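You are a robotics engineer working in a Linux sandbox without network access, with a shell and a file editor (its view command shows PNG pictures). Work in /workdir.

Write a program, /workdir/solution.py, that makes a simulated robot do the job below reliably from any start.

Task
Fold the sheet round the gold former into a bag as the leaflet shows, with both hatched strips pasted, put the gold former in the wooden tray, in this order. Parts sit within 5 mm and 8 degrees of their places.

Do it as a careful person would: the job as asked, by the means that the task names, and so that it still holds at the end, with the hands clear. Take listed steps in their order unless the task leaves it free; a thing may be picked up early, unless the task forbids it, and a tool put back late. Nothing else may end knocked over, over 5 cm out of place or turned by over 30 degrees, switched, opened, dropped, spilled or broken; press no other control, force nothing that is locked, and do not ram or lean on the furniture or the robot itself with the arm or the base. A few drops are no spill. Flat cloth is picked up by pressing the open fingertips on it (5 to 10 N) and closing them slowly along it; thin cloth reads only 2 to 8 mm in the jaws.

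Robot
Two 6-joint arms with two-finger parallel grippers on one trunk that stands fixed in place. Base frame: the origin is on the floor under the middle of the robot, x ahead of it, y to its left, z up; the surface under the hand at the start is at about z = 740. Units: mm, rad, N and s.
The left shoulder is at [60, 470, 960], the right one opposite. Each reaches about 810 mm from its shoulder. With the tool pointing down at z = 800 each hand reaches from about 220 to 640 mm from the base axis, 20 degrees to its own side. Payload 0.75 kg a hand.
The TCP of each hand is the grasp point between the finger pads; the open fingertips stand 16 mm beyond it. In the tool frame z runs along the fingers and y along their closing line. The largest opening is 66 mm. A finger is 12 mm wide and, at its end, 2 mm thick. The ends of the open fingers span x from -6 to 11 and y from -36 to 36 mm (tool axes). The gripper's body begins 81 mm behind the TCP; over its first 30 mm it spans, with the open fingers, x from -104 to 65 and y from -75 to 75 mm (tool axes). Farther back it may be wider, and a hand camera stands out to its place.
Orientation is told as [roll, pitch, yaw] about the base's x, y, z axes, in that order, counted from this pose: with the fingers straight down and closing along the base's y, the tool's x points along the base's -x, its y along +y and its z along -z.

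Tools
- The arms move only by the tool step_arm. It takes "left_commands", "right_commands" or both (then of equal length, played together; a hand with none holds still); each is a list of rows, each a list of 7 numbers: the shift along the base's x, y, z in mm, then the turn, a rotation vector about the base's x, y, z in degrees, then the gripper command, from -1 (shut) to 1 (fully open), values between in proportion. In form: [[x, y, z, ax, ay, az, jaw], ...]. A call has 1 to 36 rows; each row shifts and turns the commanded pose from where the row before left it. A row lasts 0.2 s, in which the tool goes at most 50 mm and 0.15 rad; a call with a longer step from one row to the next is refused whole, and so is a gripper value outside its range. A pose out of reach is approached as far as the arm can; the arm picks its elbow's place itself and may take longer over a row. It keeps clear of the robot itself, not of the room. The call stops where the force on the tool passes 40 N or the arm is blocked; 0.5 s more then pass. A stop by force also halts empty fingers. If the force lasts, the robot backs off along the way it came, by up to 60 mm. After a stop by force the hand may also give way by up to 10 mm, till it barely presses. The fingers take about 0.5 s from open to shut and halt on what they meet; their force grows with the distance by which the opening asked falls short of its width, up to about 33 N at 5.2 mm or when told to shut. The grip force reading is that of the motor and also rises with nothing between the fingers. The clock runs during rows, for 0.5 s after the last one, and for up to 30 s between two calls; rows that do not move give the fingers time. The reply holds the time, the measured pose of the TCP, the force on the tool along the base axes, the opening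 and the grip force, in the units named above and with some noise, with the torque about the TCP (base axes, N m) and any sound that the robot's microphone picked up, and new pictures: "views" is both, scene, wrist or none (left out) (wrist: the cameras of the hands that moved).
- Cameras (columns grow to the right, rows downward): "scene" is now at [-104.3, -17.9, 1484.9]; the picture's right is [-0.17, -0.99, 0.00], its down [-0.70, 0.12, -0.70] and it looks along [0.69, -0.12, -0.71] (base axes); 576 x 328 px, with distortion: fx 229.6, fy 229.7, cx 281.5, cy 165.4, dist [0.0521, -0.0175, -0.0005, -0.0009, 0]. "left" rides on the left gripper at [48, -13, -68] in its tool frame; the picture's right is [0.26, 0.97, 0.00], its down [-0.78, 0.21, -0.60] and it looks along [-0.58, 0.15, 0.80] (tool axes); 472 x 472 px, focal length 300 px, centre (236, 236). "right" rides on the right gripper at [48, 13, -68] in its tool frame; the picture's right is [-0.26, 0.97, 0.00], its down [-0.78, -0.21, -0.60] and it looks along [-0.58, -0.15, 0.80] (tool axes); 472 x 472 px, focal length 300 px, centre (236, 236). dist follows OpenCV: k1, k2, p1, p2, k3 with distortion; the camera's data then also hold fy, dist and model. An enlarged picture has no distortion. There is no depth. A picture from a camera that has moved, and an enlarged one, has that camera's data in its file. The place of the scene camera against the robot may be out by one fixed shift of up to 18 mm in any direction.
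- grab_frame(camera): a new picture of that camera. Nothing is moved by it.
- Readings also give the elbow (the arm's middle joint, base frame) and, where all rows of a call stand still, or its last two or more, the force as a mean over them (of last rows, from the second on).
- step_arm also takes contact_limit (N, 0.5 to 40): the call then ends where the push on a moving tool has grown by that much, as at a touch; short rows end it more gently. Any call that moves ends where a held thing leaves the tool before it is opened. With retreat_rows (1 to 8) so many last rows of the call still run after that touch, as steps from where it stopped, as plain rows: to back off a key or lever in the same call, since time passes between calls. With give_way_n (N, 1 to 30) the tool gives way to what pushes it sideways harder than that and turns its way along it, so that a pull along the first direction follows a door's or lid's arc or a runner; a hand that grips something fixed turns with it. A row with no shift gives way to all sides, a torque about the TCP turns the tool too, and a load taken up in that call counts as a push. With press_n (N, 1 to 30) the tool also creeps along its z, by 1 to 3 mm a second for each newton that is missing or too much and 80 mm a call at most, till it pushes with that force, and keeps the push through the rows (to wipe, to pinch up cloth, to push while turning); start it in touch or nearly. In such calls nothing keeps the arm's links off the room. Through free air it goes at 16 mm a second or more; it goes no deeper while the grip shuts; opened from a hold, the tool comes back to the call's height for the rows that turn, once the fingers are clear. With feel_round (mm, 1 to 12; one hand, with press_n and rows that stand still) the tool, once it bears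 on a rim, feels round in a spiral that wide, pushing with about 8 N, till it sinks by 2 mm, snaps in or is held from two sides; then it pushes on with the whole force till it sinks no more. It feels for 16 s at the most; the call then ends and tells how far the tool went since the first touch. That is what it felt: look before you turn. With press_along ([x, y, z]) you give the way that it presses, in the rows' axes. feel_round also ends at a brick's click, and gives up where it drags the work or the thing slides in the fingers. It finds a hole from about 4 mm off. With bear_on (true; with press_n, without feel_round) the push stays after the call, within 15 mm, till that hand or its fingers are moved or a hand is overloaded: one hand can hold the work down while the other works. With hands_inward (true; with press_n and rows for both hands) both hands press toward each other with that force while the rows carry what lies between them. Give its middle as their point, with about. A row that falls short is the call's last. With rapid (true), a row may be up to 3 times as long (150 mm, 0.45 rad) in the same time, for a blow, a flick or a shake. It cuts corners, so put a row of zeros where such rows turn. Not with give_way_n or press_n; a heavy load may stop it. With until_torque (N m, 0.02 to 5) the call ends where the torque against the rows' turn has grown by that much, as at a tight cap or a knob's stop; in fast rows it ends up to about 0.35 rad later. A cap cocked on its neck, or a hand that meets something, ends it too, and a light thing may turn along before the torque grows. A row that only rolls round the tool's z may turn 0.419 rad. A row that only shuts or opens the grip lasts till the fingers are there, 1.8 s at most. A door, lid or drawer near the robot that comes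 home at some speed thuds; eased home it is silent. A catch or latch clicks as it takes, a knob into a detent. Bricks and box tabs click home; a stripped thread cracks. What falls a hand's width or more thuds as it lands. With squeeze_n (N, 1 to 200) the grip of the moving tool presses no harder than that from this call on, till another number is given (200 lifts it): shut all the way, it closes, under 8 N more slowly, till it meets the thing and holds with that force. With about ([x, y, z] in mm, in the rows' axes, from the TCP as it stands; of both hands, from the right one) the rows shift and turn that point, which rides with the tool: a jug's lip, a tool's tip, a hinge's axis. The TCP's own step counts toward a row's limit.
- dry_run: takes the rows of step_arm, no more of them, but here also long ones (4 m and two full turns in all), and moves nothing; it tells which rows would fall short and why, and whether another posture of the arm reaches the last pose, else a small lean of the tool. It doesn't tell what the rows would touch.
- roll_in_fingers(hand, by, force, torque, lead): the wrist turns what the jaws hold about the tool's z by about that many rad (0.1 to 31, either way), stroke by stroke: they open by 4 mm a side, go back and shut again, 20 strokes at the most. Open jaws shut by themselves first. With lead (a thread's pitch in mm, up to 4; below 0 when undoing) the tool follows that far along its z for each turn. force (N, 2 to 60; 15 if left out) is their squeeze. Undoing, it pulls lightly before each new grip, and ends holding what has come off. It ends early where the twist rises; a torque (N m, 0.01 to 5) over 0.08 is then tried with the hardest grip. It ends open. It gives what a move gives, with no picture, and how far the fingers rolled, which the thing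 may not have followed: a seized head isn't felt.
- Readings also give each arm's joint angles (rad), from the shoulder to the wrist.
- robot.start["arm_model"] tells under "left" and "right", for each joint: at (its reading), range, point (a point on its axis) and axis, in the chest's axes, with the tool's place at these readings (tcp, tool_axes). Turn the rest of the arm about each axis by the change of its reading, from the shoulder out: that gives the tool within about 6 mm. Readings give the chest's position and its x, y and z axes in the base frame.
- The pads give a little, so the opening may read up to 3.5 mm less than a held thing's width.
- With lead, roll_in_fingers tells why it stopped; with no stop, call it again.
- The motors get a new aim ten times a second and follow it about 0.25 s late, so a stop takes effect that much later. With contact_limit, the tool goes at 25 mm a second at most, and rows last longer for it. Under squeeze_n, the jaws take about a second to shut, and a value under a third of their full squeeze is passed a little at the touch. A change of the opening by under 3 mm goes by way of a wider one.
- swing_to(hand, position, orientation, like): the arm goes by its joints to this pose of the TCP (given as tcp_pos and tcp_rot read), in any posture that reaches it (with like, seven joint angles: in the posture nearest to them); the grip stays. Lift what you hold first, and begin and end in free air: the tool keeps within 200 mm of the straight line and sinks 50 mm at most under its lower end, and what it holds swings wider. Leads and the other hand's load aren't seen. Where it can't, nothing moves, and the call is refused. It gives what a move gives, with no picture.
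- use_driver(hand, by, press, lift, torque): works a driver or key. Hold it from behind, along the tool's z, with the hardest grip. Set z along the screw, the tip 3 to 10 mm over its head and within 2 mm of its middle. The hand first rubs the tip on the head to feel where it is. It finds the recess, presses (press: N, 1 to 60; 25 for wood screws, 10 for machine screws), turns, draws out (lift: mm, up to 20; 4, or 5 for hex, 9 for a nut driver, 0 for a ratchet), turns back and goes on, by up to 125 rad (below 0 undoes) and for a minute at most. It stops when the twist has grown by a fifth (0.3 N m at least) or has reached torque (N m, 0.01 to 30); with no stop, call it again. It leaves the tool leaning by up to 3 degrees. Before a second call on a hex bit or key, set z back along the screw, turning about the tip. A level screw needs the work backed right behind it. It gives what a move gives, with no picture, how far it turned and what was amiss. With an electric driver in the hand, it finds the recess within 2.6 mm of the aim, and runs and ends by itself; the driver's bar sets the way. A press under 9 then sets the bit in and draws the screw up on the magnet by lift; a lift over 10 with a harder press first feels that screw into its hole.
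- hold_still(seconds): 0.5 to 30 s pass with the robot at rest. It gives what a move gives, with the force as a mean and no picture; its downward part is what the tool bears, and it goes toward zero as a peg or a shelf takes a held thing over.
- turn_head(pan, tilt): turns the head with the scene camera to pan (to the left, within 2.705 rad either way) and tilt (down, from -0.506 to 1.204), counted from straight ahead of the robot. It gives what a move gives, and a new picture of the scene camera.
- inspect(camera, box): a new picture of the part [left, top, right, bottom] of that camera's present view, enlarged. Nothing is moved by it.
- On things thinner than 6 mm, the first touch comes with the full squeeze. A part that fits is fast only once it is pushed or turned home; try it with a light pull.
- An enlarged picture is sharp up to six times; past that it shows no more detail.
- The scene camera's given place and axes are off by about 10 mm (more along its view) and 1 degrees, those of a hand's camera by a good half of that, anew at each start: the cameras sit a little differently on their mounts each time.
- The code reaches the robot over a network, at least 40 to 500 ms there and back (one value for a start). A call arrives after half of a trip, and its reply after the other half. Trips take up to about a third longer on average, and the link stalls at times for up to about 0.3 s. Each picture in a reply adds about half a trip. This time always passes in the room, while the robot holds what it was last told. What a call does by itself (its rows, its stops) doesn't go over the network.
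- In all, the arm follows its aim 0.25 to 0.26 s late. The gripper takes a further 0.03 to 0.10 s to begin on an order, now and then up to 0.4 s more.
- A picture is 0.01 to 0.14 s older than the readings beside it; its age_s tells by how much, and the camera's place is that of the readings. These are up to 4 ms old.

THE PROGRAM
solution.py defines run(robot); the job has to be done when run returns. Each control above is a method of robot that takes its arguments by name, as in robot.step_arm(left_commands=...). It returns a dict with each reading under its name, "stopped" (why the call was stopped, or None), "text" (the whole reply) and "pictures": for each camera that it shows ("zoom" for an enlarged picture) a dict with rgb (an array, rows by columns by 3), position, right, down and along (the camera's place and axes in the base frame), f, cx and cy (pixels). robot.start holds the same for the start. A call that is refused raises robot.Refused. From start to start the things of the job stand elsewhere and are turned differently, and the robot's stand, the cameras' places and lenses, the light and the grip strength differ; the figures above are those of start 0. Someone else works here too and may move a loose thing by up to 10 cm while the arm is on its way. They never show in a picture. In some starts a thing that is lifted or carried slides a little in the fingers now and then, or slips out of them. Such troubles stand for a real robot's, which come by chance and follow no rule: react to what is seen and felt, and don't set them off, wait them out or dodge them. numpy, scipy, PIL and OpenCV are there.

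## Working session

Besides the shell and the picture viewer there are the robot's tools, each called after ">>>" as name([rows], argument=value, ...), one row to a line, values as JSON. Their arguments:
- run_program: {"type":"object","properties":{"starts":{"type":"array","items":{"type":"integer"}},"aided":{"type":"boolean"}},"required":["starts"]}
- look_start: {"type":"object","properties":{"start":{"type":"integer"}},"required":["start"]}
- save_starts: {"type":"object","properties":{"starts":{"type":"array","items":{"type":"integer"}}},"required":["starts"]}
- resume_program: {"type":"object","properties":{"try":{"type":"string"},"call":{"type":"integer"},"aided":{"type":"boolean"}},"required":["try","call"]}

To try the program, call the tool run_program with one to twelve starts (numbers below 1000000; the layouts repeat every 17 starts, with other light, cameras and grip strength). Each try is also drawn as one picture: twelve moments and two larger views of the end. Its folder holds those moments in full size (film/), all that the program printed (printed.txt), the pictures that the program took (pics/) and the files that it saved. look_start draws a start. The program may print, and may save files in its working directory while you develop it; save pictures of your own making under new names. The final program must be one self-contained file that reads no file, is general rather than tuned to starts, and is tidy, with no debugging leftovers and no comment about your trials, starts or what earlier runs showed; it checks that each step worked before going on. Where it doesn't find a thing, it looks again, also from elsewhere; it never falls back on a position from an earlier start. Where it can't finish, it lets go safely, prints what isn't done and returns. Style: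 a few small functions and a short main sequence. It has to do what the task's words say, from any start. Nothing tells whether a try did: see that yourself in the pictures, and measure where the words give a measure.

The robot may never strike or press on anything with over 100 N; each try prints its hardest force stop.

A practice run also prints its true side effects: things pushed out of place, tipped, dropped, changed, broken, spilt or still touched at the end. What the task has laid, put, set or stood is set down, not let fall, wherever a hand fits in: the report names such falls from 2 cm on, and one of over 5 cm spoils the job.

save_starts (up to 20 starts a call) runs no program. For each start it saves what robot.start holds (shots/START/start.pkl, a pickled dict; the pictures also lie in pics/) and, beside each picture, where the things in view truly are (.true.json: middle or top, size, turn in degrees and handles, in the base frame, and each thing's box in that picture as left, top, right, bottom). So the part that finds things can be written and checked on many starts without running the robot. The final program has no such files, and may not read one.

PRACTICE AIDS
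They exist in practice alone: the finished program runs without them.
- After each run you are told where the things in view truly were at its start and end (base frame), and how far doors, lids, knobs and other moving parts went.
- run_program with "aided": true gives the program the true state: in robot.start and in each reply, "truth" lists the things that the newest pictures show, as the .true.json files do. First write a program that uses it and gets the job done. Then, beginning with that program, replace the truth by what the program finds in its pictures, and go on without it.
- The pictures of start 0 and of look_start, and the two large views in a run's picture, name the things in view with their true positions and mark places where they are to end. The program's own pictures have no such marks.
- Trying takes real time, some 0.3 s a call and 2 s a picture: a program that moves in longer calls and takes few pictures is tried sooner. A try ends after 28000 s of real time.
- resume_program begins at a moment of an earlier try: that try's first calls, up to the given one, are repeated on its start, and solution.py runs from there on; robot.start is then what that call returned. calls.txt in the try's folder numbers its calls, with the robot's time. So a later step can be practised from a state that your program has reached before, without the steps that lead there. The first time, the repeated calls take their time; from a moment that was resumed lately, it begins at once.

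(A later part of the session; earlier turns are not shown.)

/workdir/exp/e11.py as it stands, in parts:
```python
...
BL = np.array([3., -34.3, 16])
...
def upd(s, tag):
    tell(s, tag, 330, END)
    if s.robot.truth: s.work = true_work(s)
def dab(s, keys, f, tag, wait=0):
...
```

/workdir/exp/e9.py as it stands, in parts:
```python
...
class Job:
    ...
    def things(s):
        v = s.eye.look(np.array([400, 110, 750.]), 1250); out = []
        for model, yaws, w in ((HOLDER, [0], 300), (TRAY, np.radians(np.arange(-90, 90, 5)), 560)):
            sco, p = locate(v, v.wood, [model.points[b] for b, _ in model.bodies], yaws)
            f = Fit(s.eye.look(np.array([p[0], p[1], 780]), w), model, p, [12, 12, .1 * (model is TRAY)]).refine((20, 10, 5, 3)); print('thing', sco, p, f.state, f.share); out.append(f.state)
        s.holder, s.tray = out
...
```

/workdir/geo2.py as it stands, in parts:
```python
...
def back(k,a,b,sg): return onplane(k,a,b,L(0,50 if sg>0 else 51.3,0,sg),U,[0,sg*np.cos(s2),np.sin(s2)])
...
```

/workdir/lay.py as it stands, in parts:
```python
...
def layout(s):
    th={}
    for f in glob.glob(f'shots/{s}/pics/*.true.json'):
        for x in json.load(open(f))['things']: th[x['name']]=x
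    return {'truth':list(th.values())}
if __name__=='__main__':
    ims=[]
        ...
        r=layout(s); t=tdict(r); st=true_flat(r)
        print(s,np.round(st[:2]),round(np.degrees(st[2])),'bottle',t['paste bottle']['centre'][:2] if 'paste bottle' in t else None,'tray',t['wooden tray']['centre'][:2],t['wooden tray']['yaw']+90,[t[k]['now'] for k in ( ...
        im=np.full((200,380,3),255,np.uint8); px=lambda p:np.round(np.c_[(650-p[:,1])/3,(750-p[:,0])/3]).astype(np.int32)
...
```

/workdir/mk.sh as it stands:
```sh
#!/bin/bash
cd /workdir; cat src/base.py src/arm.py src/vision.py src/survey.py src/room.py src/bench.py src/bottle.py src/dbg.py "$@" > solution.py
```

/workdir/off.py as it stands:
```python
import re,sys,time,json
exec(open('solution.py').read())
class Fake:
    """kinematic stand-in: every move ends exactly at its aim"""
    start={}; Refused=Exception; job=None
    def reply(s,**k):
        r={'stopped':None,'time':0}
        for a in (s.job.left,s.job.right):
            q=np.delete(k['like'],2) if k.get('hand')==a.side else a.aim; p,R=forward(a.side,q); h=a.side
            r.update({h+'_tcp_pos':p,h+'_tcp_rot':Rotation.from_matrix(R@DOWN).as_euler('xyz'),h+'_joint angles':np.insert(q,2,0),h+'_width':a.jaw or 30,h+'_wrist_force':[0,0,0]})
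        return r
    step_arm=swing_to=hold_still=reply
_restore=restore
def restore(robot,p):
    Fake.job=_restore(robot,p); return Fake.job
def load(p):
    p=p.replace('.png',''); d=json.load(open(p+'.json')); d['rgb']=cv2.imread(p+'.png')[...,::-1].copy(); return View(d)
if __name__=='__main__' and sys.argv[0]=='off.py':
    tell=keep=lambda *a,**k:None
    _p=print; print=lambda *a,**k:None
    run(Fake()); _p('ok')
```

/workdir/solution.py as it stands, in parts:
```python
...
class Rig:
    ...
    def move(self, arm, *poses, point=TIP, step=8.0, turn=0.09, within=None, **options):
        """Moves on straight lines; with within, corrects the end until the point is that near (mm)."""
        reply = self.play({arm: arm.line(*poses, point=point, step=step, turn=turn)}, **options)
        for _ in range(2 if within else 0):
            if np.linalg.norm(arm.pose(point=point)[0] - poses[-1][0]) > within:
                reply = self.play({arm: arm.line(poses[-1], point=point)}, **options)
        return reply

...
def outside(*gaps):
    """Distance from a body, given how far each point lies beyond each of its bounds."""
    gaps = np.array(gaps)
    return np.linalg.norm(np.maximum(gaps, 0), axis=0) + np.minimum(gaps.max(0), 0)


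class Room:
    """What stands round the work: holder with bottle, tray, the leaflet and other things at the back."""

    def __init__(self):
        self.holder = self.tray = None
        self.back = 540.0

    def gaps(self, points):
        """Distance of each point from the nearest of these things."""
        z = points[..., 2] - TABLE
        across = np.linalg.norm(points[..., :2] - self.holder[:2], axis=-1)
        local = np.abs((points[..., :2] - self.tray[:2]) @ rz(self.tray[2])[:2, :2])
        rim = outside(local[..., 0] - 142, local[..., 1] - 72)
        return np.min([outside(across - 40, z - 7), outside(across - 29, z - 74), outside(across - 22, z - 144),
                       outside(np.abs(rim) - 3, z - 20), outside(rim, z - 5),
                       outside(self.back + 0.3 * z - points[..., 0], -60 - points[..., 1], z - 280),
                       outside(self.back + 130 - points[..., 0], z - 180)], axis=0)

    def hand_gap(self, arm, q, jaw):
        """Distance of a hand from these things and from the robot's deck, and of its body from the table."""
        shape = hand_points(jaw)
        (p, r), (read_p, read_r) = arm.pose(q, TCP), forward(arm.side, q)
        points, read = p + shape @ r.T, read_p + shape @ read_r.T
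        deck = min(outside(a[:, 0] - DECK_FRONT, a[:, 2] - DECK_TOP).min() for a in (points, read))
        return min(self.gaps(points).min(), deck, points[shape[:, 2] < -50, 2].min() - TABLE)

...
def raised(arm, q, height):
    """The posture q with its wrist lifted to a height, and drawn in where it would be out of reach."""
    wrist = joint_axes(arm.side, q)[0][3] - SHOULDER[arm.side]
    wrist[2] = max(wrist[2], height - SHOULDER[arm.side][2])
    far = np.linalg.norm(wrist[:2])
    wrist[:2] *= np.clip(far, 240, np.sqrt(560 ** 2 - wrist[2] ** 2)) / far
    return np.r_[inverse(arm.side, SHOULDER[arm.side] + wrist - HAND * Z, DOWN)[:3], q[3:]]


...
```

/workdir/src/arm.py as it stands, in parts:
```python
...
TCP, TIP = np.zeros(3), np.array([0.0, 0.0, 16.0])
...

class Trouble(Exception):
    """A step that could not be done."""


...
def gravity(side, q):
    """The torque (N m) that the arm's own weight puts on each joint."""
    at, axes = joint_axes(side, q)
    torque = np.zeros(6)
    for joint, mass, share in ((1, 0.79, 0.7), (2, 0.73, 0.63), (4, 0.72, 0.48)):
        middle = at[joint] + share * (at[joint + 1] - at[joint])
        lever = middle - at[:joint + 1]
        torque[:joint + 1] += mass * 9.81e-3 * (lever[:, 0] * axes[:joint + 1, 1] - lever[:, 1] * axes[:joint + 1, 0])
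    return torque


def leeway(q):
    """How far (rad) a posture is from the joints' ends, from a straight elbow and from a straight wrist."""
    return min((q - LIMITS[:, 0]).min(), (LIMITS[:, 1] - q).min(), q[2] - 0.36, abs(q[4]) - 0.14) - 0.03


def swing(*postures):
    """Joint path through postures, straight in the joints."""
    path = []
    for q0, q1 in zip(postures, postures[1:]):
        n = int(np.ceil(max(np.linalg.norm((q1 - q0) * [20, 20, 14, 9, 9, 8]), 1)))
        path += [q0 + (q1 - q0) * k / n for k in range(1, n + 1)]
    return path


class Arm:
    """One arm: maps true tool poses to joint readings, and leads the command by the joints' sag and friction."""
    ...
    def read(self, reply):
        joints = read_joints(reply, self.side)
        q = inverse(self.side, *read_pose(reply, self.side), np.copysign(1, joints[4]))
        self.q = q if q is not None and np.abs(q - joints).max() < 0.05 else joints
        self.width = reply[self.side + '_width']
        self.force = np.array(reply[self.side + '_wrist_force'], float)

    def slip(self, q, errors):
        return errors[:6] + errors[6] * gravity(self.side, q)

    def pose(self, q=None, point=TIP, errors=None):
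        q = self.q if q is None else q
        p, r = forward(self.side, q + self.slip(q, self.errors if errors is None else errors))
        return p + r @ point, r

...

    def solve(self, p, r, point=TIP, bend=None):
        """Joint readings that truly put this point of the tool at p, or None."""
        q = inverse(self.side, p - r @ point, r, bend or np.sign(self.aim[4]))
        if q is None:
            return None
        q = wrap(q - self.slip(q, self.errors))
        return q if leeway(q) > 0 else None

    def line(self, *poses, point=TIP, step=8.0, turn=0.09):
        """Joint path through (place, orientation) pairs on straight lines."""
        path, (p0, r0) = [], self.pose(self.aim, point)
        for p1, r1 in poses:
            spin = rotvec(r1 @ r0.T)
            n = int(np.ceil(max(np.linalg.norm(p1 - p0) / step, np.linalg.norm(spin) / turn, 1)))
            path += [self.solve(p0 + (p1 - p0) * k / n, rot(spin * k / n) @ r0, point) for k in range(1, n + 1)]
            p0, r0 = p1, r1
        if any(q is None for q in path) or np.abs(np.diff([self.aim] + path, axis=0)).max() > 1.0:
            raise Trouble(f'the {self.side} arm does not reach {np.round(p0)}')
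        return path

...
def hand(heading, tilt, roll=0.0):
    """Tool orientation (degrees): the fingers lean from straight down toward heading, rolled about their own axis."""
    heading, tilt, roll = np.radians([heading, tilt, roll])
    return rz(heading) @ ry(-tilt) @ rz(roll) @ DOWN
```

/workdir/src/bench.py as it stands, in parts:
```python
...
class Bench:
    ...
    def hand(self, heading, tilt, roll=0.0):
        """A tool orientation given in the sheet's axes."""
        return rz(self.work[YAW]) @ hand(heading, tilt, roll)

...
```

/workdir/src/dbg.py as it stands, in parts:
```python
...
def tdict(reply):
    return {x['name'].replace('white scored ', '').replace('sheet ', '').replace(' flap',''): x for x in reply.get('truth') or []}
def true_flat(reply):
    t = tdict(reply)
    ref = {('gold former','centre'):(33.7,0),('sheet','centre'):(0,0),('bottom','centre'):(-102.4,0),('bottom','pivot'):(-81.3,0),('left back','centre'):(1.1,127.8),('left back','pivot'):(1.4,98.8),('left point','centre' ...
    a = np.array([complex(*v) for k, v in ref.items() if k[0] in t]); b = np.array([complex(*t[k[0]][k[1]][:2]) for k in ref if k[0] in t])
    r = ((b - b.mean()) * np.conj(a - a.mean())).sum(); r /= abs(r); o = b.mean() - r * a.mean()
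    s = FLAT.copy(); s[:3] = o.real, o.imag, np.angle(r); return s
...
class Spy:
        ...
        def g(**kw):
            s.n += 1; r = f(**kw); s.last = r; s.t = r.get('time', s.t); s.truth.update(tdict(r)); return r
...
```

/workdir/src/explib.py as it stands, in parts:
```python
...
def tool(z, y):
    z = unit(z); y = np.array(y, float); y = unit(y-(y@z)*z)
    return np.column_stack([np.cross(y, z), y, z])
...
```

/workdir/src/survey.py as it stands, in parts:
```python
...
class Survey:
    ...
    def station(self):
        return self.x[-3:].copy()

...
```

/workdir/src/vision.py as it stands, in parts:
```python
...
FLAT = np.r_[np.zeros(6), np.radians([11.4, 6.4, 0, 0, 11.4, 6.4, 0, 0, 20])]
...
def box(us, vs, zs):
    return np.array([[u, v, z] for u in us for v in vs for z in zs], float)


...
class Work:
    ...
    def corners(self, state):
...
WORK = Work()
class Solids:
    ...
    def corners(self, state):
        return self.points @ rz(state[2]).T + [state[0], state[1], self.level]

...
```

View /workdir/pics/m1.png

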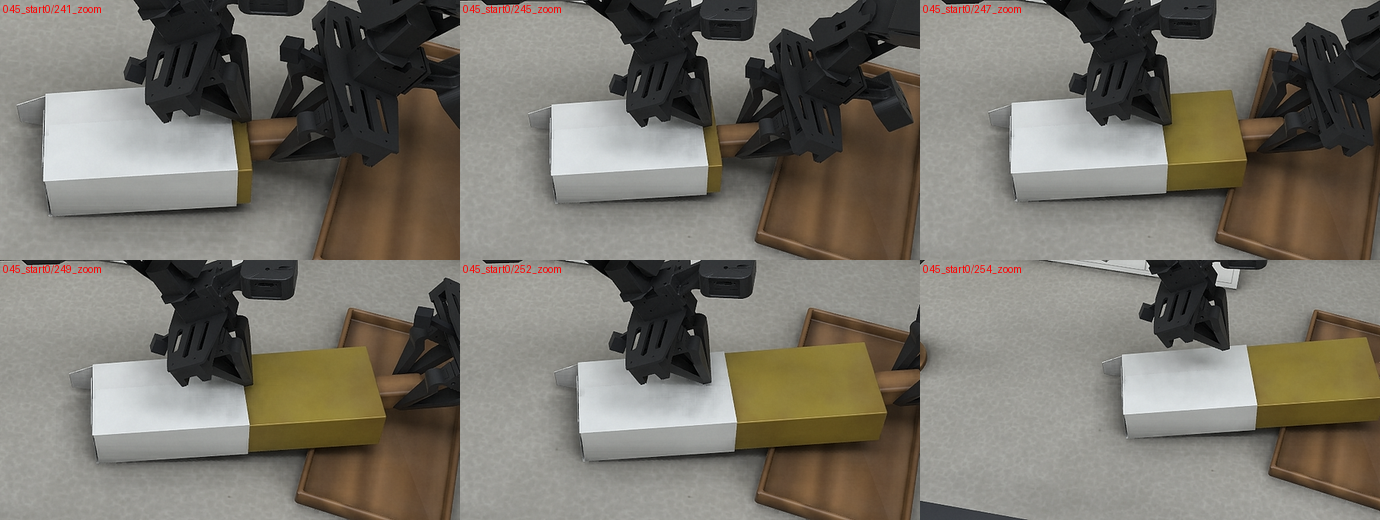

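```bash
cd /workdir
cp -r src src_old && cat > src/base.py <<'E'
from functools import partial

import cv2
import numpy as np
from scipy.spatial import cKDTree
from scipy.spatial.distance import cdist
from scipy.spatial.transform import Rotation

TABLE = 740.0
SHOULDER = {'left': np.array([60.0, 470.0, 960.0]), 'right': np.array([60.0, -470.0, 960.0])}
SENSE = {'left': -1.0, 'right': 1.0}
UPPER, UPPER_BEND, FORE, HAND = 305.9, 0.196, 300.0, 200.0
LIMITS = np.array([[-3.054, 3.054], [-1.815, 1.221], [0.035, 3.106], [-3.054, 3.054], [-1.832, 2.199], [-3.054, 3.054]])
DOWN = np.diag([-1.0, 1.0, -1.0])
FLANGE = np.array([[0.0, 0, 1], [0, 1, 0], [-1, 0, 0]])
U, Z = np.array([1.0, 0.0, 0.0]), np.array([0.0, 0.0, 1.0])


class Trouble(Exception):
    """A step that could not be done."""


# ---------------------------------------------------------------- kinematics, for one pose or for arrays of them

def rot(v):
    return Rotation.from_rotvec(v).as_matrix()


def rotvec(m):
    return Rotation.from_matrix(m).as_rotvec()


def about(axis, angle):
    m, i, j = np.zeros(np.shape(angle) + (3, 3)), (axis + 1) % 3, (axis + 2) % 3
    m[..., axis, axis], m[..., j, i], m[..., i, j] = 1, np.sin(angle), -np.sin(angle)
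    m[..., i, i] = m[..., j, j] = np.cos(angle)
    return m


rx, ry, rz = (partial(about, axis) for axis in range(3))


def turned(r, v):
    return (r @ np.asarray(v, float)[..., None])[..., 0]


def unit(v):
    v = np.asarray(v, float)
    return v / np.linalg.norm(v)


def wrap(a):
    return (a + np.pi) % (2 * np.pi) - np.pi


def links(side, q):
    """Elbow, wrist, and the axes of the arm's plane, of the rolled forearm and of the tool."""
    s, q = SENSE[side], np.moveaxis(q, -1, 0)
    plane = rz(s * q[0])
    elbow = SHOULDER[side] + UPPER * (plane @ ry(q[1] + UPPER_BEND))[..., 2]
    forearm = plane @ ry(q[1] + q[2] - np.pi / 2) @ rx(s * q[3])
    return elbow, elbow + FORE * forearm[..., 0], plane, forearm, forearm @ ry(q[4]) @ rx(s * q[5]) @ FLANGE


def forward(side, q):
    _, wrist, _, _, r = links(side, q)
    return wrist + HAND * r[..., 2], r


def joint_axes(side, q):
    """A point on each joint's axis (the last one is the TCP), and the axes."""
    s, (elbow, wrist, plane, forearm, r) = SENSE[side], links(side, q)
    shoulder = np.broadcast_to(SHOULDER[side], elbow.shape)
    return (np.stack([shoulder, shoulder, elbow, wrist, wrist, wrist + HAND * r[..., 2]], -2),
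            np.stack([s * plane[..., 2], plane[..., 1], plane[..., 1], s * forearm[..., 0], forearm[..., 1],
                      s * r[..., 2]], -2))


def inverse(side, p, r, bend=1.0):
    """Joint angles for a tool pose, with the wrist bent one way (1) or the other (-1); NaN if it is too far."""
    s, w = SENSE[side], p - HAND * r[..., 2] - SHOULDER[side]
    d = np.linalg.norm(w, axis=-1)
    d = np.where(d < UPPER + FORE - 1, d, np.nan)
    bearing, rise = np.arctan2(w[..., 1], w[..., 0]), np.arcsin(w[..., 2] / d)
    lean = np.pi / 2 - rise - np.arccos((UPPER ** 2 + d * d - FORE ** 2) / (2 * UPPER * d))
    dip = np.arccos((FORE ** 2 + d * d - UPPER ** 2) / (2 * FORE * d)) - rise
    m = np.moveaxis(np.swapaxes(rz(bearing) @ ry(dip), -1, -2) @ r @ FLANGE.T, (-2, -1), (0, 1))
    return np.stack([s * bearing, lean - UPPER_BEND, dip + np.pi / 2 - lean + UPPER_BEND,
                     s * np.arctan2(bend * m[1, 0], -bend * m[2, 0]), bend * np.arccos(np.clip(m[0, 0], -1, 1)),
                     s * np.arctan2(bend * m[0, 1], bend * m[0, 2])], -1)


def gravity(side, q):
    """The torque (N m) that the arm's own weight puts on each joint."""
    at, axes = joint_axes(side, q)
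    torque = np.zeros(np.shape(q))
    for n, mass, share in ((2, 0.79, 0.7), (3, 0.73, 0.63), (5, 0.72, 0.48)):
        lever = (1 - share) * at[..., n - 1:n, :] + share * at[..., n:n + 1, :] - at[..., :n, :]
        torque[..., :n] += mass * 9.81e-3 * (lever[..., 0] * axes[..., :n, 1] - lever[..., 1] * axes[..., :n, 0])
    return torque


def leeway(q):
    """How far (rad) a posture is from the joints' ends, from a straight elbow and from a straight wrist."""
    ends = np.minimum(q - LIMITS[:, 0], LIMITS[:, 1] - q).min(-1)
    return np.nan_to_num(np.min([ends, q[..., 2] - 0.36, np.abs(q[..., 4]) - 0.14], 0) - 0.03, nan=-1)


def read_pose(reply, side):
    return (np.array(reply[side + '_tcp_pos'], float),
            Rotation.from_euler('xyz', reply[side + '_tcp_rot']).as_matrix() @ DOWN)


def read_joints(reply, side):
    return np.delete(np.array(reply[side + '_joint angles'], float), 2)
E
python - <<'E'
import re
s=open('/workdir/src/arm.py').read()
a=s.index('class Trouble'); b=s.index('def swing(')
s=s[:a]+s[b:]
s=s.replace("self.q = q if q is not None and np.abs(q - joints).max() < 0.05 else joints","self.q = q if np.abs(q - joints).max() < 0.05 else joints")
s=s.replace('''    def solve(self, p, r, point=TIP, bend=None):
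        """Joint readings that truly put this point of the tool at p, or None."""
        q = inverse(self.side, p - r @ point, r, bend or np.sign(self.aim[4]))
        if q is None:
            return None
        q = wrap(q - self.slip(q, self.errors))
        return q if leeway(q) > 0 else None
''','''    def solve(self, p, r, point=TIP, bend=None):
        """Joint readings that truly put this point of the tool at p; NaN where the arm has no leeway."""
        q = inverse(self.side, p - r @ point, r, bend or np.sign(self.aim[4]))
        q = wrap(q - self.slip(q, self.errors))
        return np.where(leeway(q)[..., None] > 0, q, np.nan)
''')
s=s.replace("if any(q is None for q in path) or np.abs(np.diff([self.aim] + path, axis=0)).max() > 1.0:","if not np.abs(np.diff([self.aim] + path, axis=0)).max() < 1.0:")
s=s.replace('''    heading, tilt, roll = np.radians([heading, tilt, roll])
    return rz(heading) @ ry(-tilt) @ rz(roll) @ DOWN''','''    return rz(np.radians(heading)) @ ry(-np.radians(tilt)) @ rz(np.radians(roll)) @ DOWN''')
open('/workdir/src/arm.py','w').write(s)
E
cat > t.py <<'E'
import time,numpy as np
O={};N={}
for f in ('base','arm'): exec(open(f'src_old/{f}.py').read(),O); exec(open(f'src/{f}.py').read(),N)
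q=np.array([.3,.4,1.5,.7,.9,-1.1])
for side in ('left','right'):
  for fn in ('forward','joint_axes'): print([np.abs(a-b).max() for a,b in zip(O[fn](side,q),N[fn](side,q))])
  print(np.abs(O['gravity'](side,q)-N['gravity'](side,np.array([[q,q]]*3))).max(), np.abs(N['inverse'](side,*N['forward'](side,np.array([[q,q]]*3)))-q).max(), N['leeway'](q),O['leeway'](q))
for M in (O,N):
  t=time.time()
  for _ in range(1000): M['gravity']('left',M['inverse']('left',*M['forward']('left',q))); M['leeway'](q)
  print(time.time()-t)
E
python t.py
```

```text
[np.float64(0.0), np.float64(0.0)]
[np.float64(0.0), np.float64(0.0)]
8.881784197001252e-16 3.3306690738754696e-16 0.73 0.73
[np.float64(0.0), np.float64(0.0)]
[np.float64(0.0), np.float64(0.0)]
8.881784197001252e-16 3.3306690738754696e-16 0.73 0.73
0.09769511222839355
0.17864680290222168
```

```bash
cd /workdir && cat > src/room.py <<'E'


# ---------------------------------------------------------------- keeping clear

OPEN = 66.0
HAND_BODY = np.vstack([box((-18, 25), np.linspace(-76, 76, 7), (-73, -100)),
                       box((45, 65), (-25, 0, 25), (-66, -111)),
                       box((-115, -85, -55), (-25, 0, 25), (-93, -140)),
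                       box((-30, 30), (0,), (-130, -165, -200, -230)),
                       box((-15, 15), (-28, 28), (-130, -165, -200, -230))])
FINGER_BODY = np.vstack([box((-4, 10), (1,), (16,)), box((-12, 17), (3, 13), (-10,)), box((-26, 31), (6, 27), (-45,))])
DECK_FRONT, DECK_TOP = 180.0, 842.0


def hand_points(jaw):
    finger = FINGER_BODY + [0, jaw / 2, 0]
    return np.vstack([finger, finger * [1, -1, 1], HAND_BODY])


def carried(pose, points):
    """Points that ride with a pose, or with each of an array of poses."""
    return pose[0][..., None, :] + points @ np.swapaxes(pose[1], -1, -2)


def frame(station):
    """The pose of a thing that lies on the table at x, y and yaw."""
    return station[..., :3] * [1, 1, 0] + TABLE * Z, rz(station[..., YAW])


def outside(*gaps):
    """Distance from a body, given how far each point lies beyond each of its bounds."""
    gaps = np.array(gaps)
    return np.sqrt((np.maximum(gaps, 0) ** 2).sum(0)) + np.minimum(gaps.max(0), 0)


class Stroke:
    """The way of one point of a hand, in the axes of the work. A key is u, v, z and heading, tilt, roll."""

    def __init__(self, keys, jaw=OPEN, point=TIP):
        self.keys, self.jaw, self.point = np.array(keys, float), jaw, point

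    def laid(self, base):
        return carried(base, self.keys[:, :3]), base[1][..., None, :, :] @ hand(*self.keys[:, 3:].T)

    def poses(self, base):
        return list(zip(*self.laid(base)))


class Room:
    """What stands round the work: holder with bottle, tray, the leaflet and other things at the back."""

    def __init__(self):
        self.holder = self.tray = None
        self.back = 540.0

    def gaps(self, points):
        """Distance of each point from the nearest of these things."""
        x, y, z = np.moveaxis(points - TABLE * Z, -1, 0)
        across = np.hypot(x - self.holder[0], y - self.holder[1])
        local = np.abs((points[..., :2] - self.tray[:2]) @ rz(self.tray[2])[:2, :2])
        rim = outside(local[..., 0] - 142, local[..., 1] - 72)
        return np.min([outside(across - 40, z - 7), outside(across - 29, z - 74), outside(across - 22, z - 144),
                       outside(np.abs(rim) - 3, z - 20), outside(rim, z - 5),
                       outside(self.back + 0.3 * z - x, -60 - y, z - 280), outside(self.back + 130 - x, z - 180),
                       outside(x - DECK_FRONT, z + TABLE - DECK_TOP)], axis=0)

    def hand_gap(self, arm, q, jaw):
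        """Distance of a hand from these things and from the robot's deck, and of its body from the table."""
        shape = hand_points(jaw)
        points, read = carried(arm.pose(q, TCP), shape), carried(forward(arm.side, q), shape)
        deck = outside(read[..., 0] - DECK_FRONT, read[..., 2] - DECK_TOP)
        table = np.where(shape[:, 2] < -50, points[..., 2] - TABLE, np.inf)
        return np.min([self.gaps(points), deck, table], axis=(0, -1))

    def rate(self, arm, places, turns, jaw, point, bend):
        """How comfortably (mm of room, the joints' leeway counted alike) an arm can run through rows of poses."""
        q = arm.solve(places, turns, point, bend)
        smooth = (np.abs(np.diff(q, axis=-2, prepend=q[..., :1, :])) < 1.6).all((-1, -2))
        room, q = np.full(smooth.shape, -99.0), q[smooth]
        room[smooth] = np.minimum(100 * leeway(q), self.hand_gap(arm, q, jaw)).min(-1)
        return room

    def best(self, arm, strokes, base):
        """The room that an arm has for the best of several strokes, at each of an array of places of the work."""
        return np.max([self.rate(arm, *s.laid(base), s.jaw, s.point, bend) for s in strokes for bend in (1, -1)], 0)


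def raised(arm, q, height):
    """The posture q with its wrist lifted to a height, and drawn in where it would be out of reach."""
    wrist = links(arm.side, q)[1] - SHOULDER[arm.side]
    wrist[2] = max(wrist[2], height - SHOULDER[arm.side][2])
    far = np.linalg.norm(wrist[:2])
    wrist[:2] *= np.clip(far, 240, np.sqrt(560 ** 2 - wrist[2] ** 2)) / far
    return np.r_[inverse(arm.side, SHOULDER[arm.side] + wrist - HAND * Z, DOWN)[:3], q[3:]]
E
cat > plan0.py <<'E'
import time
exec(open('lay.py').read().split("if __name__")[0]); exec(open('src/room.py').read())
def mkarm(side):
    a=Arm.__new__(Arm); a.side=side; a.errors=np.zeros(13); a.q=a.aim=np.array([0,-.3,1.8,0,1.3,0]); a.jaw=66; return a
L,R=mkarm('left'),mkarm('right')
def setup(s):
    r=layout(s); t=tdict(r); st=true_flat(r); room=Room(); room.holder=np.array(t['paste bottle']['centre']); room.tray=np.r_[t['wooden tray']['centre'][:2],np.radians(t['wooden tray']['yaw']+90)]
    room.back=max(540,WORK.corners(st)[:,0].max()); return st,room
def grid(xs,ys,yaws): return np.array(np.meshgrid(xs,ys,np.radians(yaws))).reshape(3,-1).T
def score(room,G,outline,needs):
    sc=room.gaps(carried(frame(G),outline)).min(-1)+8
    for arm,strokes in needs:
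        k=sc>-8; sc[k]=np.minimum(sc[k],room.best(arm,strokes,frame(G[k])))
    return sc
def report(G,sc):
    k=sc>=min(12,sc.max()-3); g=G[k]*[1,1,57.3]; return f'{sc.max():4.0f} n={k.sum():4d} best {(G[sc.argmax()]*[1,1,57.3]).round()} range {g.min(0).round()} {g.max(0).round()}'
E
cat > t.py <<'E'
exec(open('plan0.py').read())
def wing(sign,u=0): return Stroke([(u,sign*v,z,-90*sign,t,0) for v,z,t in ((174,70,42),(165,14,42),(120,66,46),(54,44,55),(27 if sign>0 else 0,57,55))])
flat=WORK.corners(FLAT)[:56]-TABLE*Z
T=FLAT.copy(); T[[L_SIDE,L_BACK,R_SIDE,R_BACK]]=np.pi/2; tub=WORK.corners(T)[:56]-TABLE*Z
def blade(roll,t=55): return Stroke([(*k,t,roll) for k in ((-104,66,26,8),(-80,46,26,-8),(-122,30,28,0),(-122,-66,28,-8),(-80,-46,26,8),(-140,0,3,0))],66,np.array([3,34.3*np.sign(roll),16]))
grips=[Stroke([(126,0,z,180,t,180) for z in (60,27)],50,TCP) for t in (27,35)]
hook=[Stroke([(u,0,50,h,35,0) for u in (86,0,-90)],0,np.array([8.,0,16])) for h in (-15,15)]
for s in range(17):
    st,room=setup(s); t0=time.time()
    o=0 if abs(st[2])<np.pi/2 else 180; sg=1 if o==0 else -1
    G=grid(np.arange(335,490,15),np.arange(-40,300,12),o+np.arange(-30,41,7.5)); sc=score(room,G,flat,[(R,[wing(-sg)]),(L,[wing(sg)])])
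    print(s,(st[:3]*[1,1,57.3]).round(),round(room.back),'tube',report(G,sc))
    G=grid(np.arange(335,520,15),np.arange(-100,300,12),np.arange(-120,-49,5)); sc=score(room,G,np.vstack([tub,box((-165,-255),(-50,0,50),(0,))]),[(R,grips),(L,hook),(L,[blade(90),blade(-90)])])
    print('                          end',report(G,sc),round(time.time()-t0,1))
E
python t.py
```

```text
0 [352. 237.   2.] 540 tube   19 n=  13 best [350. 128.   8.] range [335. 116.   0.] [380. 152.  15.]
                          end   20 n= 188 best [365.  92. -85.] range [ 335.   44. -110.] [455. 128. -60.] 8.0
1 [397. 165.  27.] 541 tube   18 n=   3 best [335. 164.   8.] range [335. 152.   8.] [335. 176.  15.]
                          end   20 n=  42 best [335. 116. -90.] range [ 335.   92. -110.] [425. 128. -70.] 6.2
2 [ 441.  115. -141.] 621 tube   31 n= 266 best [350. 116. 188.] range [335. -40. 150.] [440. 200. 210.]
                          end   20 n= 339 best [ 365.   -4. -100.] range [ 335.  -76. -110.] [485. 272. -60.] 5.3
3 [ 461.  129. -128.] 646 tube   20 n=  95 best [350. 140. 195.] range [335.  68. 173.] [425. 200. 203.]
                          end   20 n= 131 best [335.  20. -90.] range [ 335.    8. -100.] [485. 272. -60.] 5.9
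4 [348. 166.  -4.] 540 tube    4 n= 399 best [335. 176.  15.] range [335. -40. -23.] [410. 200.  30.]
                          end   10 n=  27 best [335. 128. -95.] range [ 335.  -76. -105.] [440. 152. -75.] 5.1
5 [410.  79.  70.] 587 tube   19 n=  22 best [350. 104.   8.] range [335.  92. -15.] [425. 152.  23.]
                          end   20 n= 318 best [380.  68. -80.] range [ 335.   32. -115.] [485. 128. -60.] 7.4
6 [387. 248. -59.] 564 tube   17 n=   3 best [380. 164.  -8.] range [365. 164.  -8.] [395. 164.  -8.]
                          end   20 n= 271 best [ 350.  116. -100.] range [ 335.   92. -110.] [470. 188. -65.] 5.8
7 [419. 119. -57.] 595 tube   26 n= 106 best [335. 152.   0.] range [335. -28. -30.] [410. 188.  15.]
                          end   20 n= 456 best [395.  92. -85.] range [ 335.  -76. -115.] [500. 164. -60.] 6.6
8 [ 408.  120. -163.] 560 tube    8 n=   8 best [335. 188. 195.] range [335. 128. 165.] [380. 200. 203.]
                          end   19 n=  51 best [335. 104. -85.] range [ 335.  104. -110.] [440. 128. -65.] 6.4
9 [ 359.    3. -164.] 540 tube   14 n=   1 best [365.  56. 203.] range [365.  56. 203.] [365.  56. 203.]
                          end   20 n=  54 best [410.   8. -70.] range [ 335.  -16. -105.] [440.  20. -60.] 5.0
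10 [ 481.   98. -145.] 658 tube   21 n=  75 best [350. 176. 180.] range [335. 104. 173.] [410. 212. 203.]
                          end   20 n= 208 best [350.  56. -95.] range [ 335.   44. -115.] [485. 116. -60.] 7.7
11 [330. 203.  -7.] 540 tube    4 n= 370 best [335. 164.  15.] range [335. -40. -23.] [410. 188.  38.]
                          end   10 n=   9 best [ 350.  116. -110.] range [ 335.  116. -110.] [380. 128. -75.] 5.8
12 [ 371.  152. -125.] 555 tube   19 n=  44 best [365.  92. 195.] range [335.  -4. 158.] [395. 176. 203.]
                          end   20 n= 174 best [365.  44. -90.] range [ 335.  -76. -110.] [470.  80. -60.] 5.8
13 [ 439.  254. -151.] 608 tube    4 n=1123 best [335. -40. 165.] range [335. -40. 150.] [485. 224. 218.]
                          end   20 n=  62 best [ 395.  224. -105.] range [ 335.  188. -120.] [470. 236. -80.] 6.4
14 [437. 225. 168.] 580 tube   19 n=  23 best [350. 140. 195.] range [335. 140. 165.] [440. 176. 195.]
                          end   20 n= 313 best [ 410.  104. -100.] range [ 335.   68. -115.] [470. 176. -65.] 6.1
15 [380.  83.  63.] 558 tube   24 n= 101 best [335. 116.   8.] range [335.  20. -23.] [410. 176.  30.]
                          end   20 n= 369 best [365. -16. -80.] range [ 335.  -76. -110.] [470.  80. -60.] 4.4
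16 [377. 256.  89.] 540 tube   17 n=   2 best [335. 164.   8.] range [335. 164.   8.] [350. 164.   8.]
                          end   20 n= 137 best [335.  92. -95.] range [ 335.   80. -110.] [425. 164. -70.] 4.3
```

```bash
cd /workdir && cat >> plan0.py <<'E'
def dense(c,n=3):
    P=c[16:56].reshape(-1,4,3); e=np.concatenate([P+(np.roll(P,1,1)-P)*k/n for k in range(n)],1).reshape(-1,3)
    return np.unique(np.vstack([c[8:16],e]).round(),axis=0)-TABLE*Z
flat=dense(WORK.corners(FLAT)); T=FLAT.copy(); T[[L_SIDE,L_BACK,R_SIDE,R_BACK]]=np.pi/2; tub=dense(WORK.corners(T))
def score(room,G,outline,needs):
    sc=3*room.gaps(carried(frame(G),outline)).min(-1)
    for arm,strokes in needs:
        k=sc>-8; sc[k]=np.minimum(sc[k],room.best(arm,strokes,frame(G[k])))
    return sc
E
cat > t.py <<'E'
exec(open('plan0.py').read())
def wing(sign,u=0): return Stroke([(u,sign*v,z,-90*sign,t,0) for v,z,t in ((132,100,40),(126,66,42),(86,60,50),(54,44,55),(27 if sign>0 else 0,57,55))])
def pre(sign,roll,u=0): return Stroke([(u,sign*v,z,-90*sign,t,roll) for v,z,t in ((168,50,25),(165,13,25),(140,12,25),(100,42,36),(62,47,47))],66,np.array([3,34.3*np.sign(roll),16]))
for s in (0,1,4,6,8,9,11,13,14,16):
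    st,room=setup(s); t0=time.time()
    for o in ([0 if abs(st[2])<np.pi/2 else 180] if s!=16 else (0,180)):
        sg=1 if o==0 else -1
        G=grid(np.arange(335,430,15),np.arange(-40,300,8),o+np.arange(-30,41,7.5)); sc=score(room,G,flat,[(R,[wing(-sg)]),(R,[pre(-sg,90),pre(-sg,-90)]),(L,[wing(sg)]),(L,[pre(sg,90),pre(sg,-90)])])
        print(s,(st[:3]*[1,1,57.3]).round(),round(room.back),'tube',report(G,sc),round(time.time()-t0))
E
python t.py
```

```text
0 [352. 237.   2.] 540 tube   30 n= 134 best [350. 128.   0.] range [335.  64. -15.] [395. 184.  15.] 1
1 [397. 165.  27.] 541 tube   28 n=  60 best [335. 144.   0.] range [335. 112.  -8.] [380. 184.  15.] 1
4 [348. 166.  -4.] 540 tube   12 n=  10 best [335. 176.  -8.] range [335. 168.  -8.] [365. 184.  15.] 1
6 [387. 248. -59.] 564 tube   26 n=  94 best [335. 152.   0.] range [335. 136. -15.] [410. 192.  15.] 2
8 [ 408.  120. -163.] 560 tube   22 n=  36 best [335. 152. 188.] range [335. 136. 165.] [425. 176. 195.] 2
9 [ 359.    3. -164.] 540 tube   20 n=  50 best [335.  56. 188.] range [335.   8. 165.] [410.  64. 195.] 2
11 [330. 203.  -7.] 540 tube   12 n=   6 best [350. 168.   8.] range [335. 160. -15.] [395. 168.  15.] 1
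13 [ 439.  254. -151.] 608 tube   12 n=   7 best [335. 232. 173.] range [335. 224. 173.] [365. 240. 180.] 1
14 [437. 225. 168.] 580 tube   32 n= 205 best [350. 144. 180.] range [335. 104. 165.] [425. 200. 195.] 2
16 [377. 256.  89.] 540 tube   28 n=  89 best [335. 144.   0.] range [335. 104.  -8.] [380. 192.  15.] 1
16 [377. 256.  89.] 540 tube   30 n= 134 best [350. 152. 180.] range [335. 120. 173.] [410. 200. 195.] 3
```

```bash
cd /workdir
cat > exp/r.py <<'E'
def run(robot):
    s = restore(robot, '/workdir/runs/042_start0/points.pkl'); L = s.left; R = s.right
    for _ in range(10): s.robot.hold_still(seconds=30)
    s.move(L, *blade(s, [(-142, 0, 30), (-142, 0, 3)]), point=BL, within=1.5)
    dab(s, [(-118, 0, 3), (-114, 0, 14), (-104, 0, 25), (-93, 0, 30), (-83, 0, 31)], 14, 'B', 5)
    s.move(L, *blade(s, [(-135, 45, 40)]), point=BL, views='wrist'); s.robot.hold_still(seconds=30); upd(s, 'end')
E
cat src_old/{base,arm,vision,survey,room,bench,bottle,dbg}.py exp/e10.py exp/e11.py exp/r.py > solution.py && python off.py
```

```text
ok
```

>>> resume_program(try="042_start0", call=162, aided=true)

```text
start 0: the program ran to its end; ended at 822 s after 22 calls; force stops 0; side effects: bg former is still touched; picture: runs/046_start0/film.png
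truly, at the start (base frame, mm): white scored sheet middle [352.0, 237.0, 740.0], turned -88.0 degrees; gold former middle [386.0, 238.0, 765.0], turned -88.0 degrees; tray top [466.0, -188.0, 745.0], turned -100.0 degrees; white scored sheet right point flap middle [262.0, 106.0, 759.0], turned to -0.0 degrees (shut 90.0, open 0.0); white scored sheet right back flap middle [358.0, 108.0, 760.0], turned to 6.4 degrees (shut 90.0, open 0.0); paste bottle middle [430.0, 430.0, 821.0], turned -90.0 degrees; white scored sheet right tuck flap middle [263.0, 158.0, 746.0], turned to -0.0 degrees (shut 90.0, open 0.0); white scored sheet right side flap middle [357.0, 162.0, 746.0], turned to 11.4 degrees (shut 90.0, open 0.0); white scored sheet left back flap middle [348.0, 365.0, 760.0], turned to 6.4 degrees (shut 90.0, open 0.0); white scored sheet left point flap middle [251.0, 359.0, 759.0], turned to -0.0 degrees (shut 90.0, open 0.0); white scored sheet left side flap middle [351.0, 311.0, 745.0], turned to 11.4 degrees (shut 90.0, open 0.0); white scored sheet left tuck flap middle [257.0, 307.0, 745.0], turned to -0.0 degrees (shut 90.0, open 0.0); white scored sheet bottom flap middle [250.0, 233.0, 748.0], turned to 19.9 degrees (shut 90.0, open 0.0); wooden tray middle [466.0, -188.0, 750.0], turned -100.0 degrees
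truly, at the end (base frame, mm): white scored sheet middle [416.0, 67.0, 741.0], turned -170.0 degrees; gold former middle [421.0, 34.0, 765.0], turned -170.0 degrees; tray top [466.0, -188.0, 745.0], turned -100.0 degrees; white scored sheet left tuck flap middle [449.0, 166.0, 766.0], turned to -0.2 degrees (shut 90.0, open 0.0); white scored sheet left point flap middle [422.0, 151.0, 775.0], turned to 80.5 degrees (shut 90.0, open 0.0); white scored sheet bottom flap middle [399.0, 160.0, 758.0], turned to 51.8 degrees (shut 90.0, open 0.0); white scored sheet right point flap middle [380.0, 145.0, 776.0], turned to 78.0 degrees (shut 90.0, open 0.0); white scored sheet right tuck flap middle [366.0, 139.0, 766.0], turned to 84.0 degrees (shut 90.0, open 0.0); white scored sheet left back flap middle [434.0, 69.0, 790.0], turned to 89.8 degrees (shut 90.0, open 0.0); white scored sheet right back flap middle [397.0, 62.0, 792.0], turned to 90.3 degrees (shut 90.0, open 0.0); white scored sheet right side flap middle [367.0, 56.0, 766.0], turned to 90.6 degrees (shut 90.0, open 0.0); white scored sheet left side flap middle [465.0, 74.0, 766.0], turned to 91.0 degrees (shut 90.0, open 0.0); wooden tray middle [466.0, -188.0, 750.0], turned -100.0 degrees; paste bottle middle [428.0, 430.0, 821.0], turned -90.0 degrees; leaflet middle [763.0, 179.0, 873.0], turned -92.0 degrees; finished printed bag middle [810.0, -180.0, 820.0], turned -98.0 degrees
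truly, parts that move: white scored sheet right point flap turns from 90 (shut) to 0 (open) degrees: -0 at the start, -0 to 90.6 on the way, 78 at the end; white scored sheet right back flap turns from 90 (shut) to 0 (open) degrees: 6.4 at the start, 6.4 to 90.5 on the way, 90.3 at the end; white scored sheet right tuck flap turns from 90 (shut) to 0 (open) degrees: -0 at the start, -0 to 89.9 on the way, 84 at the end; white scored sheet right side flap turns from 90 (shut) to 0 (open) degrees: 11.4 at the start, 11.4 to 90.7 on the way, 90.6 at the end; white scored sheet left back flap turns from 90 (shut) to 0 (open) degrees: 6.4 at the start, 6.4 to 89.8 on the way, 89.8 at the end; white scored sheet left point flap turns from 90 (shut) to 0 (open) degrees: -0 at the start, -0 to 91.7 on the way, 80.5 at the end; white scored sheet left side flap turns from 90 (shut) to 0 (open) degrees: 11.4 at the start, 11.4 to 91 on the way, 91 at the end; white scored sheet left tuck flap turns from 90 (shut) to 0 (open) degrees: -0 at the start, -0.2 to -0 on the way, -0.2 at the end
B in t=786 LS=91 LB=90 RS=91 RB=90 LT=-0 RT=90 LP=92 RP=91 B=90 | sheet [417.0, 66.0, 741.0] -80.0 t0 | former [422.0, 33.0, 765.0] -80.0 t0 (call 179)
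    14 [-84.8  -1.3  30.3] [-18.2  -6.7   6.8] [13.8 -9.6  1.6] [-81.8   1.4  23.9]
B out t=788 LS=91 LB=90 RS=91 RB=90 LT=-0 RT=85 LP=81 RP=79 B=52 | sheet [416.0, 66.0, 741.0] -80.0 t0 | former [421.0, 34.0, 765.0] -80.0 t0 (call 181)
end t=822 LS=91 LB=90 RS=91 RB=90 LT=-0 RT=84 LP=80 RP=78 B=52 | sheet [416.0, 67.0, 741.0] -80.0 t0 | former [421.0, 34.0, 765.0] -80.0 t0 (call 184)
```

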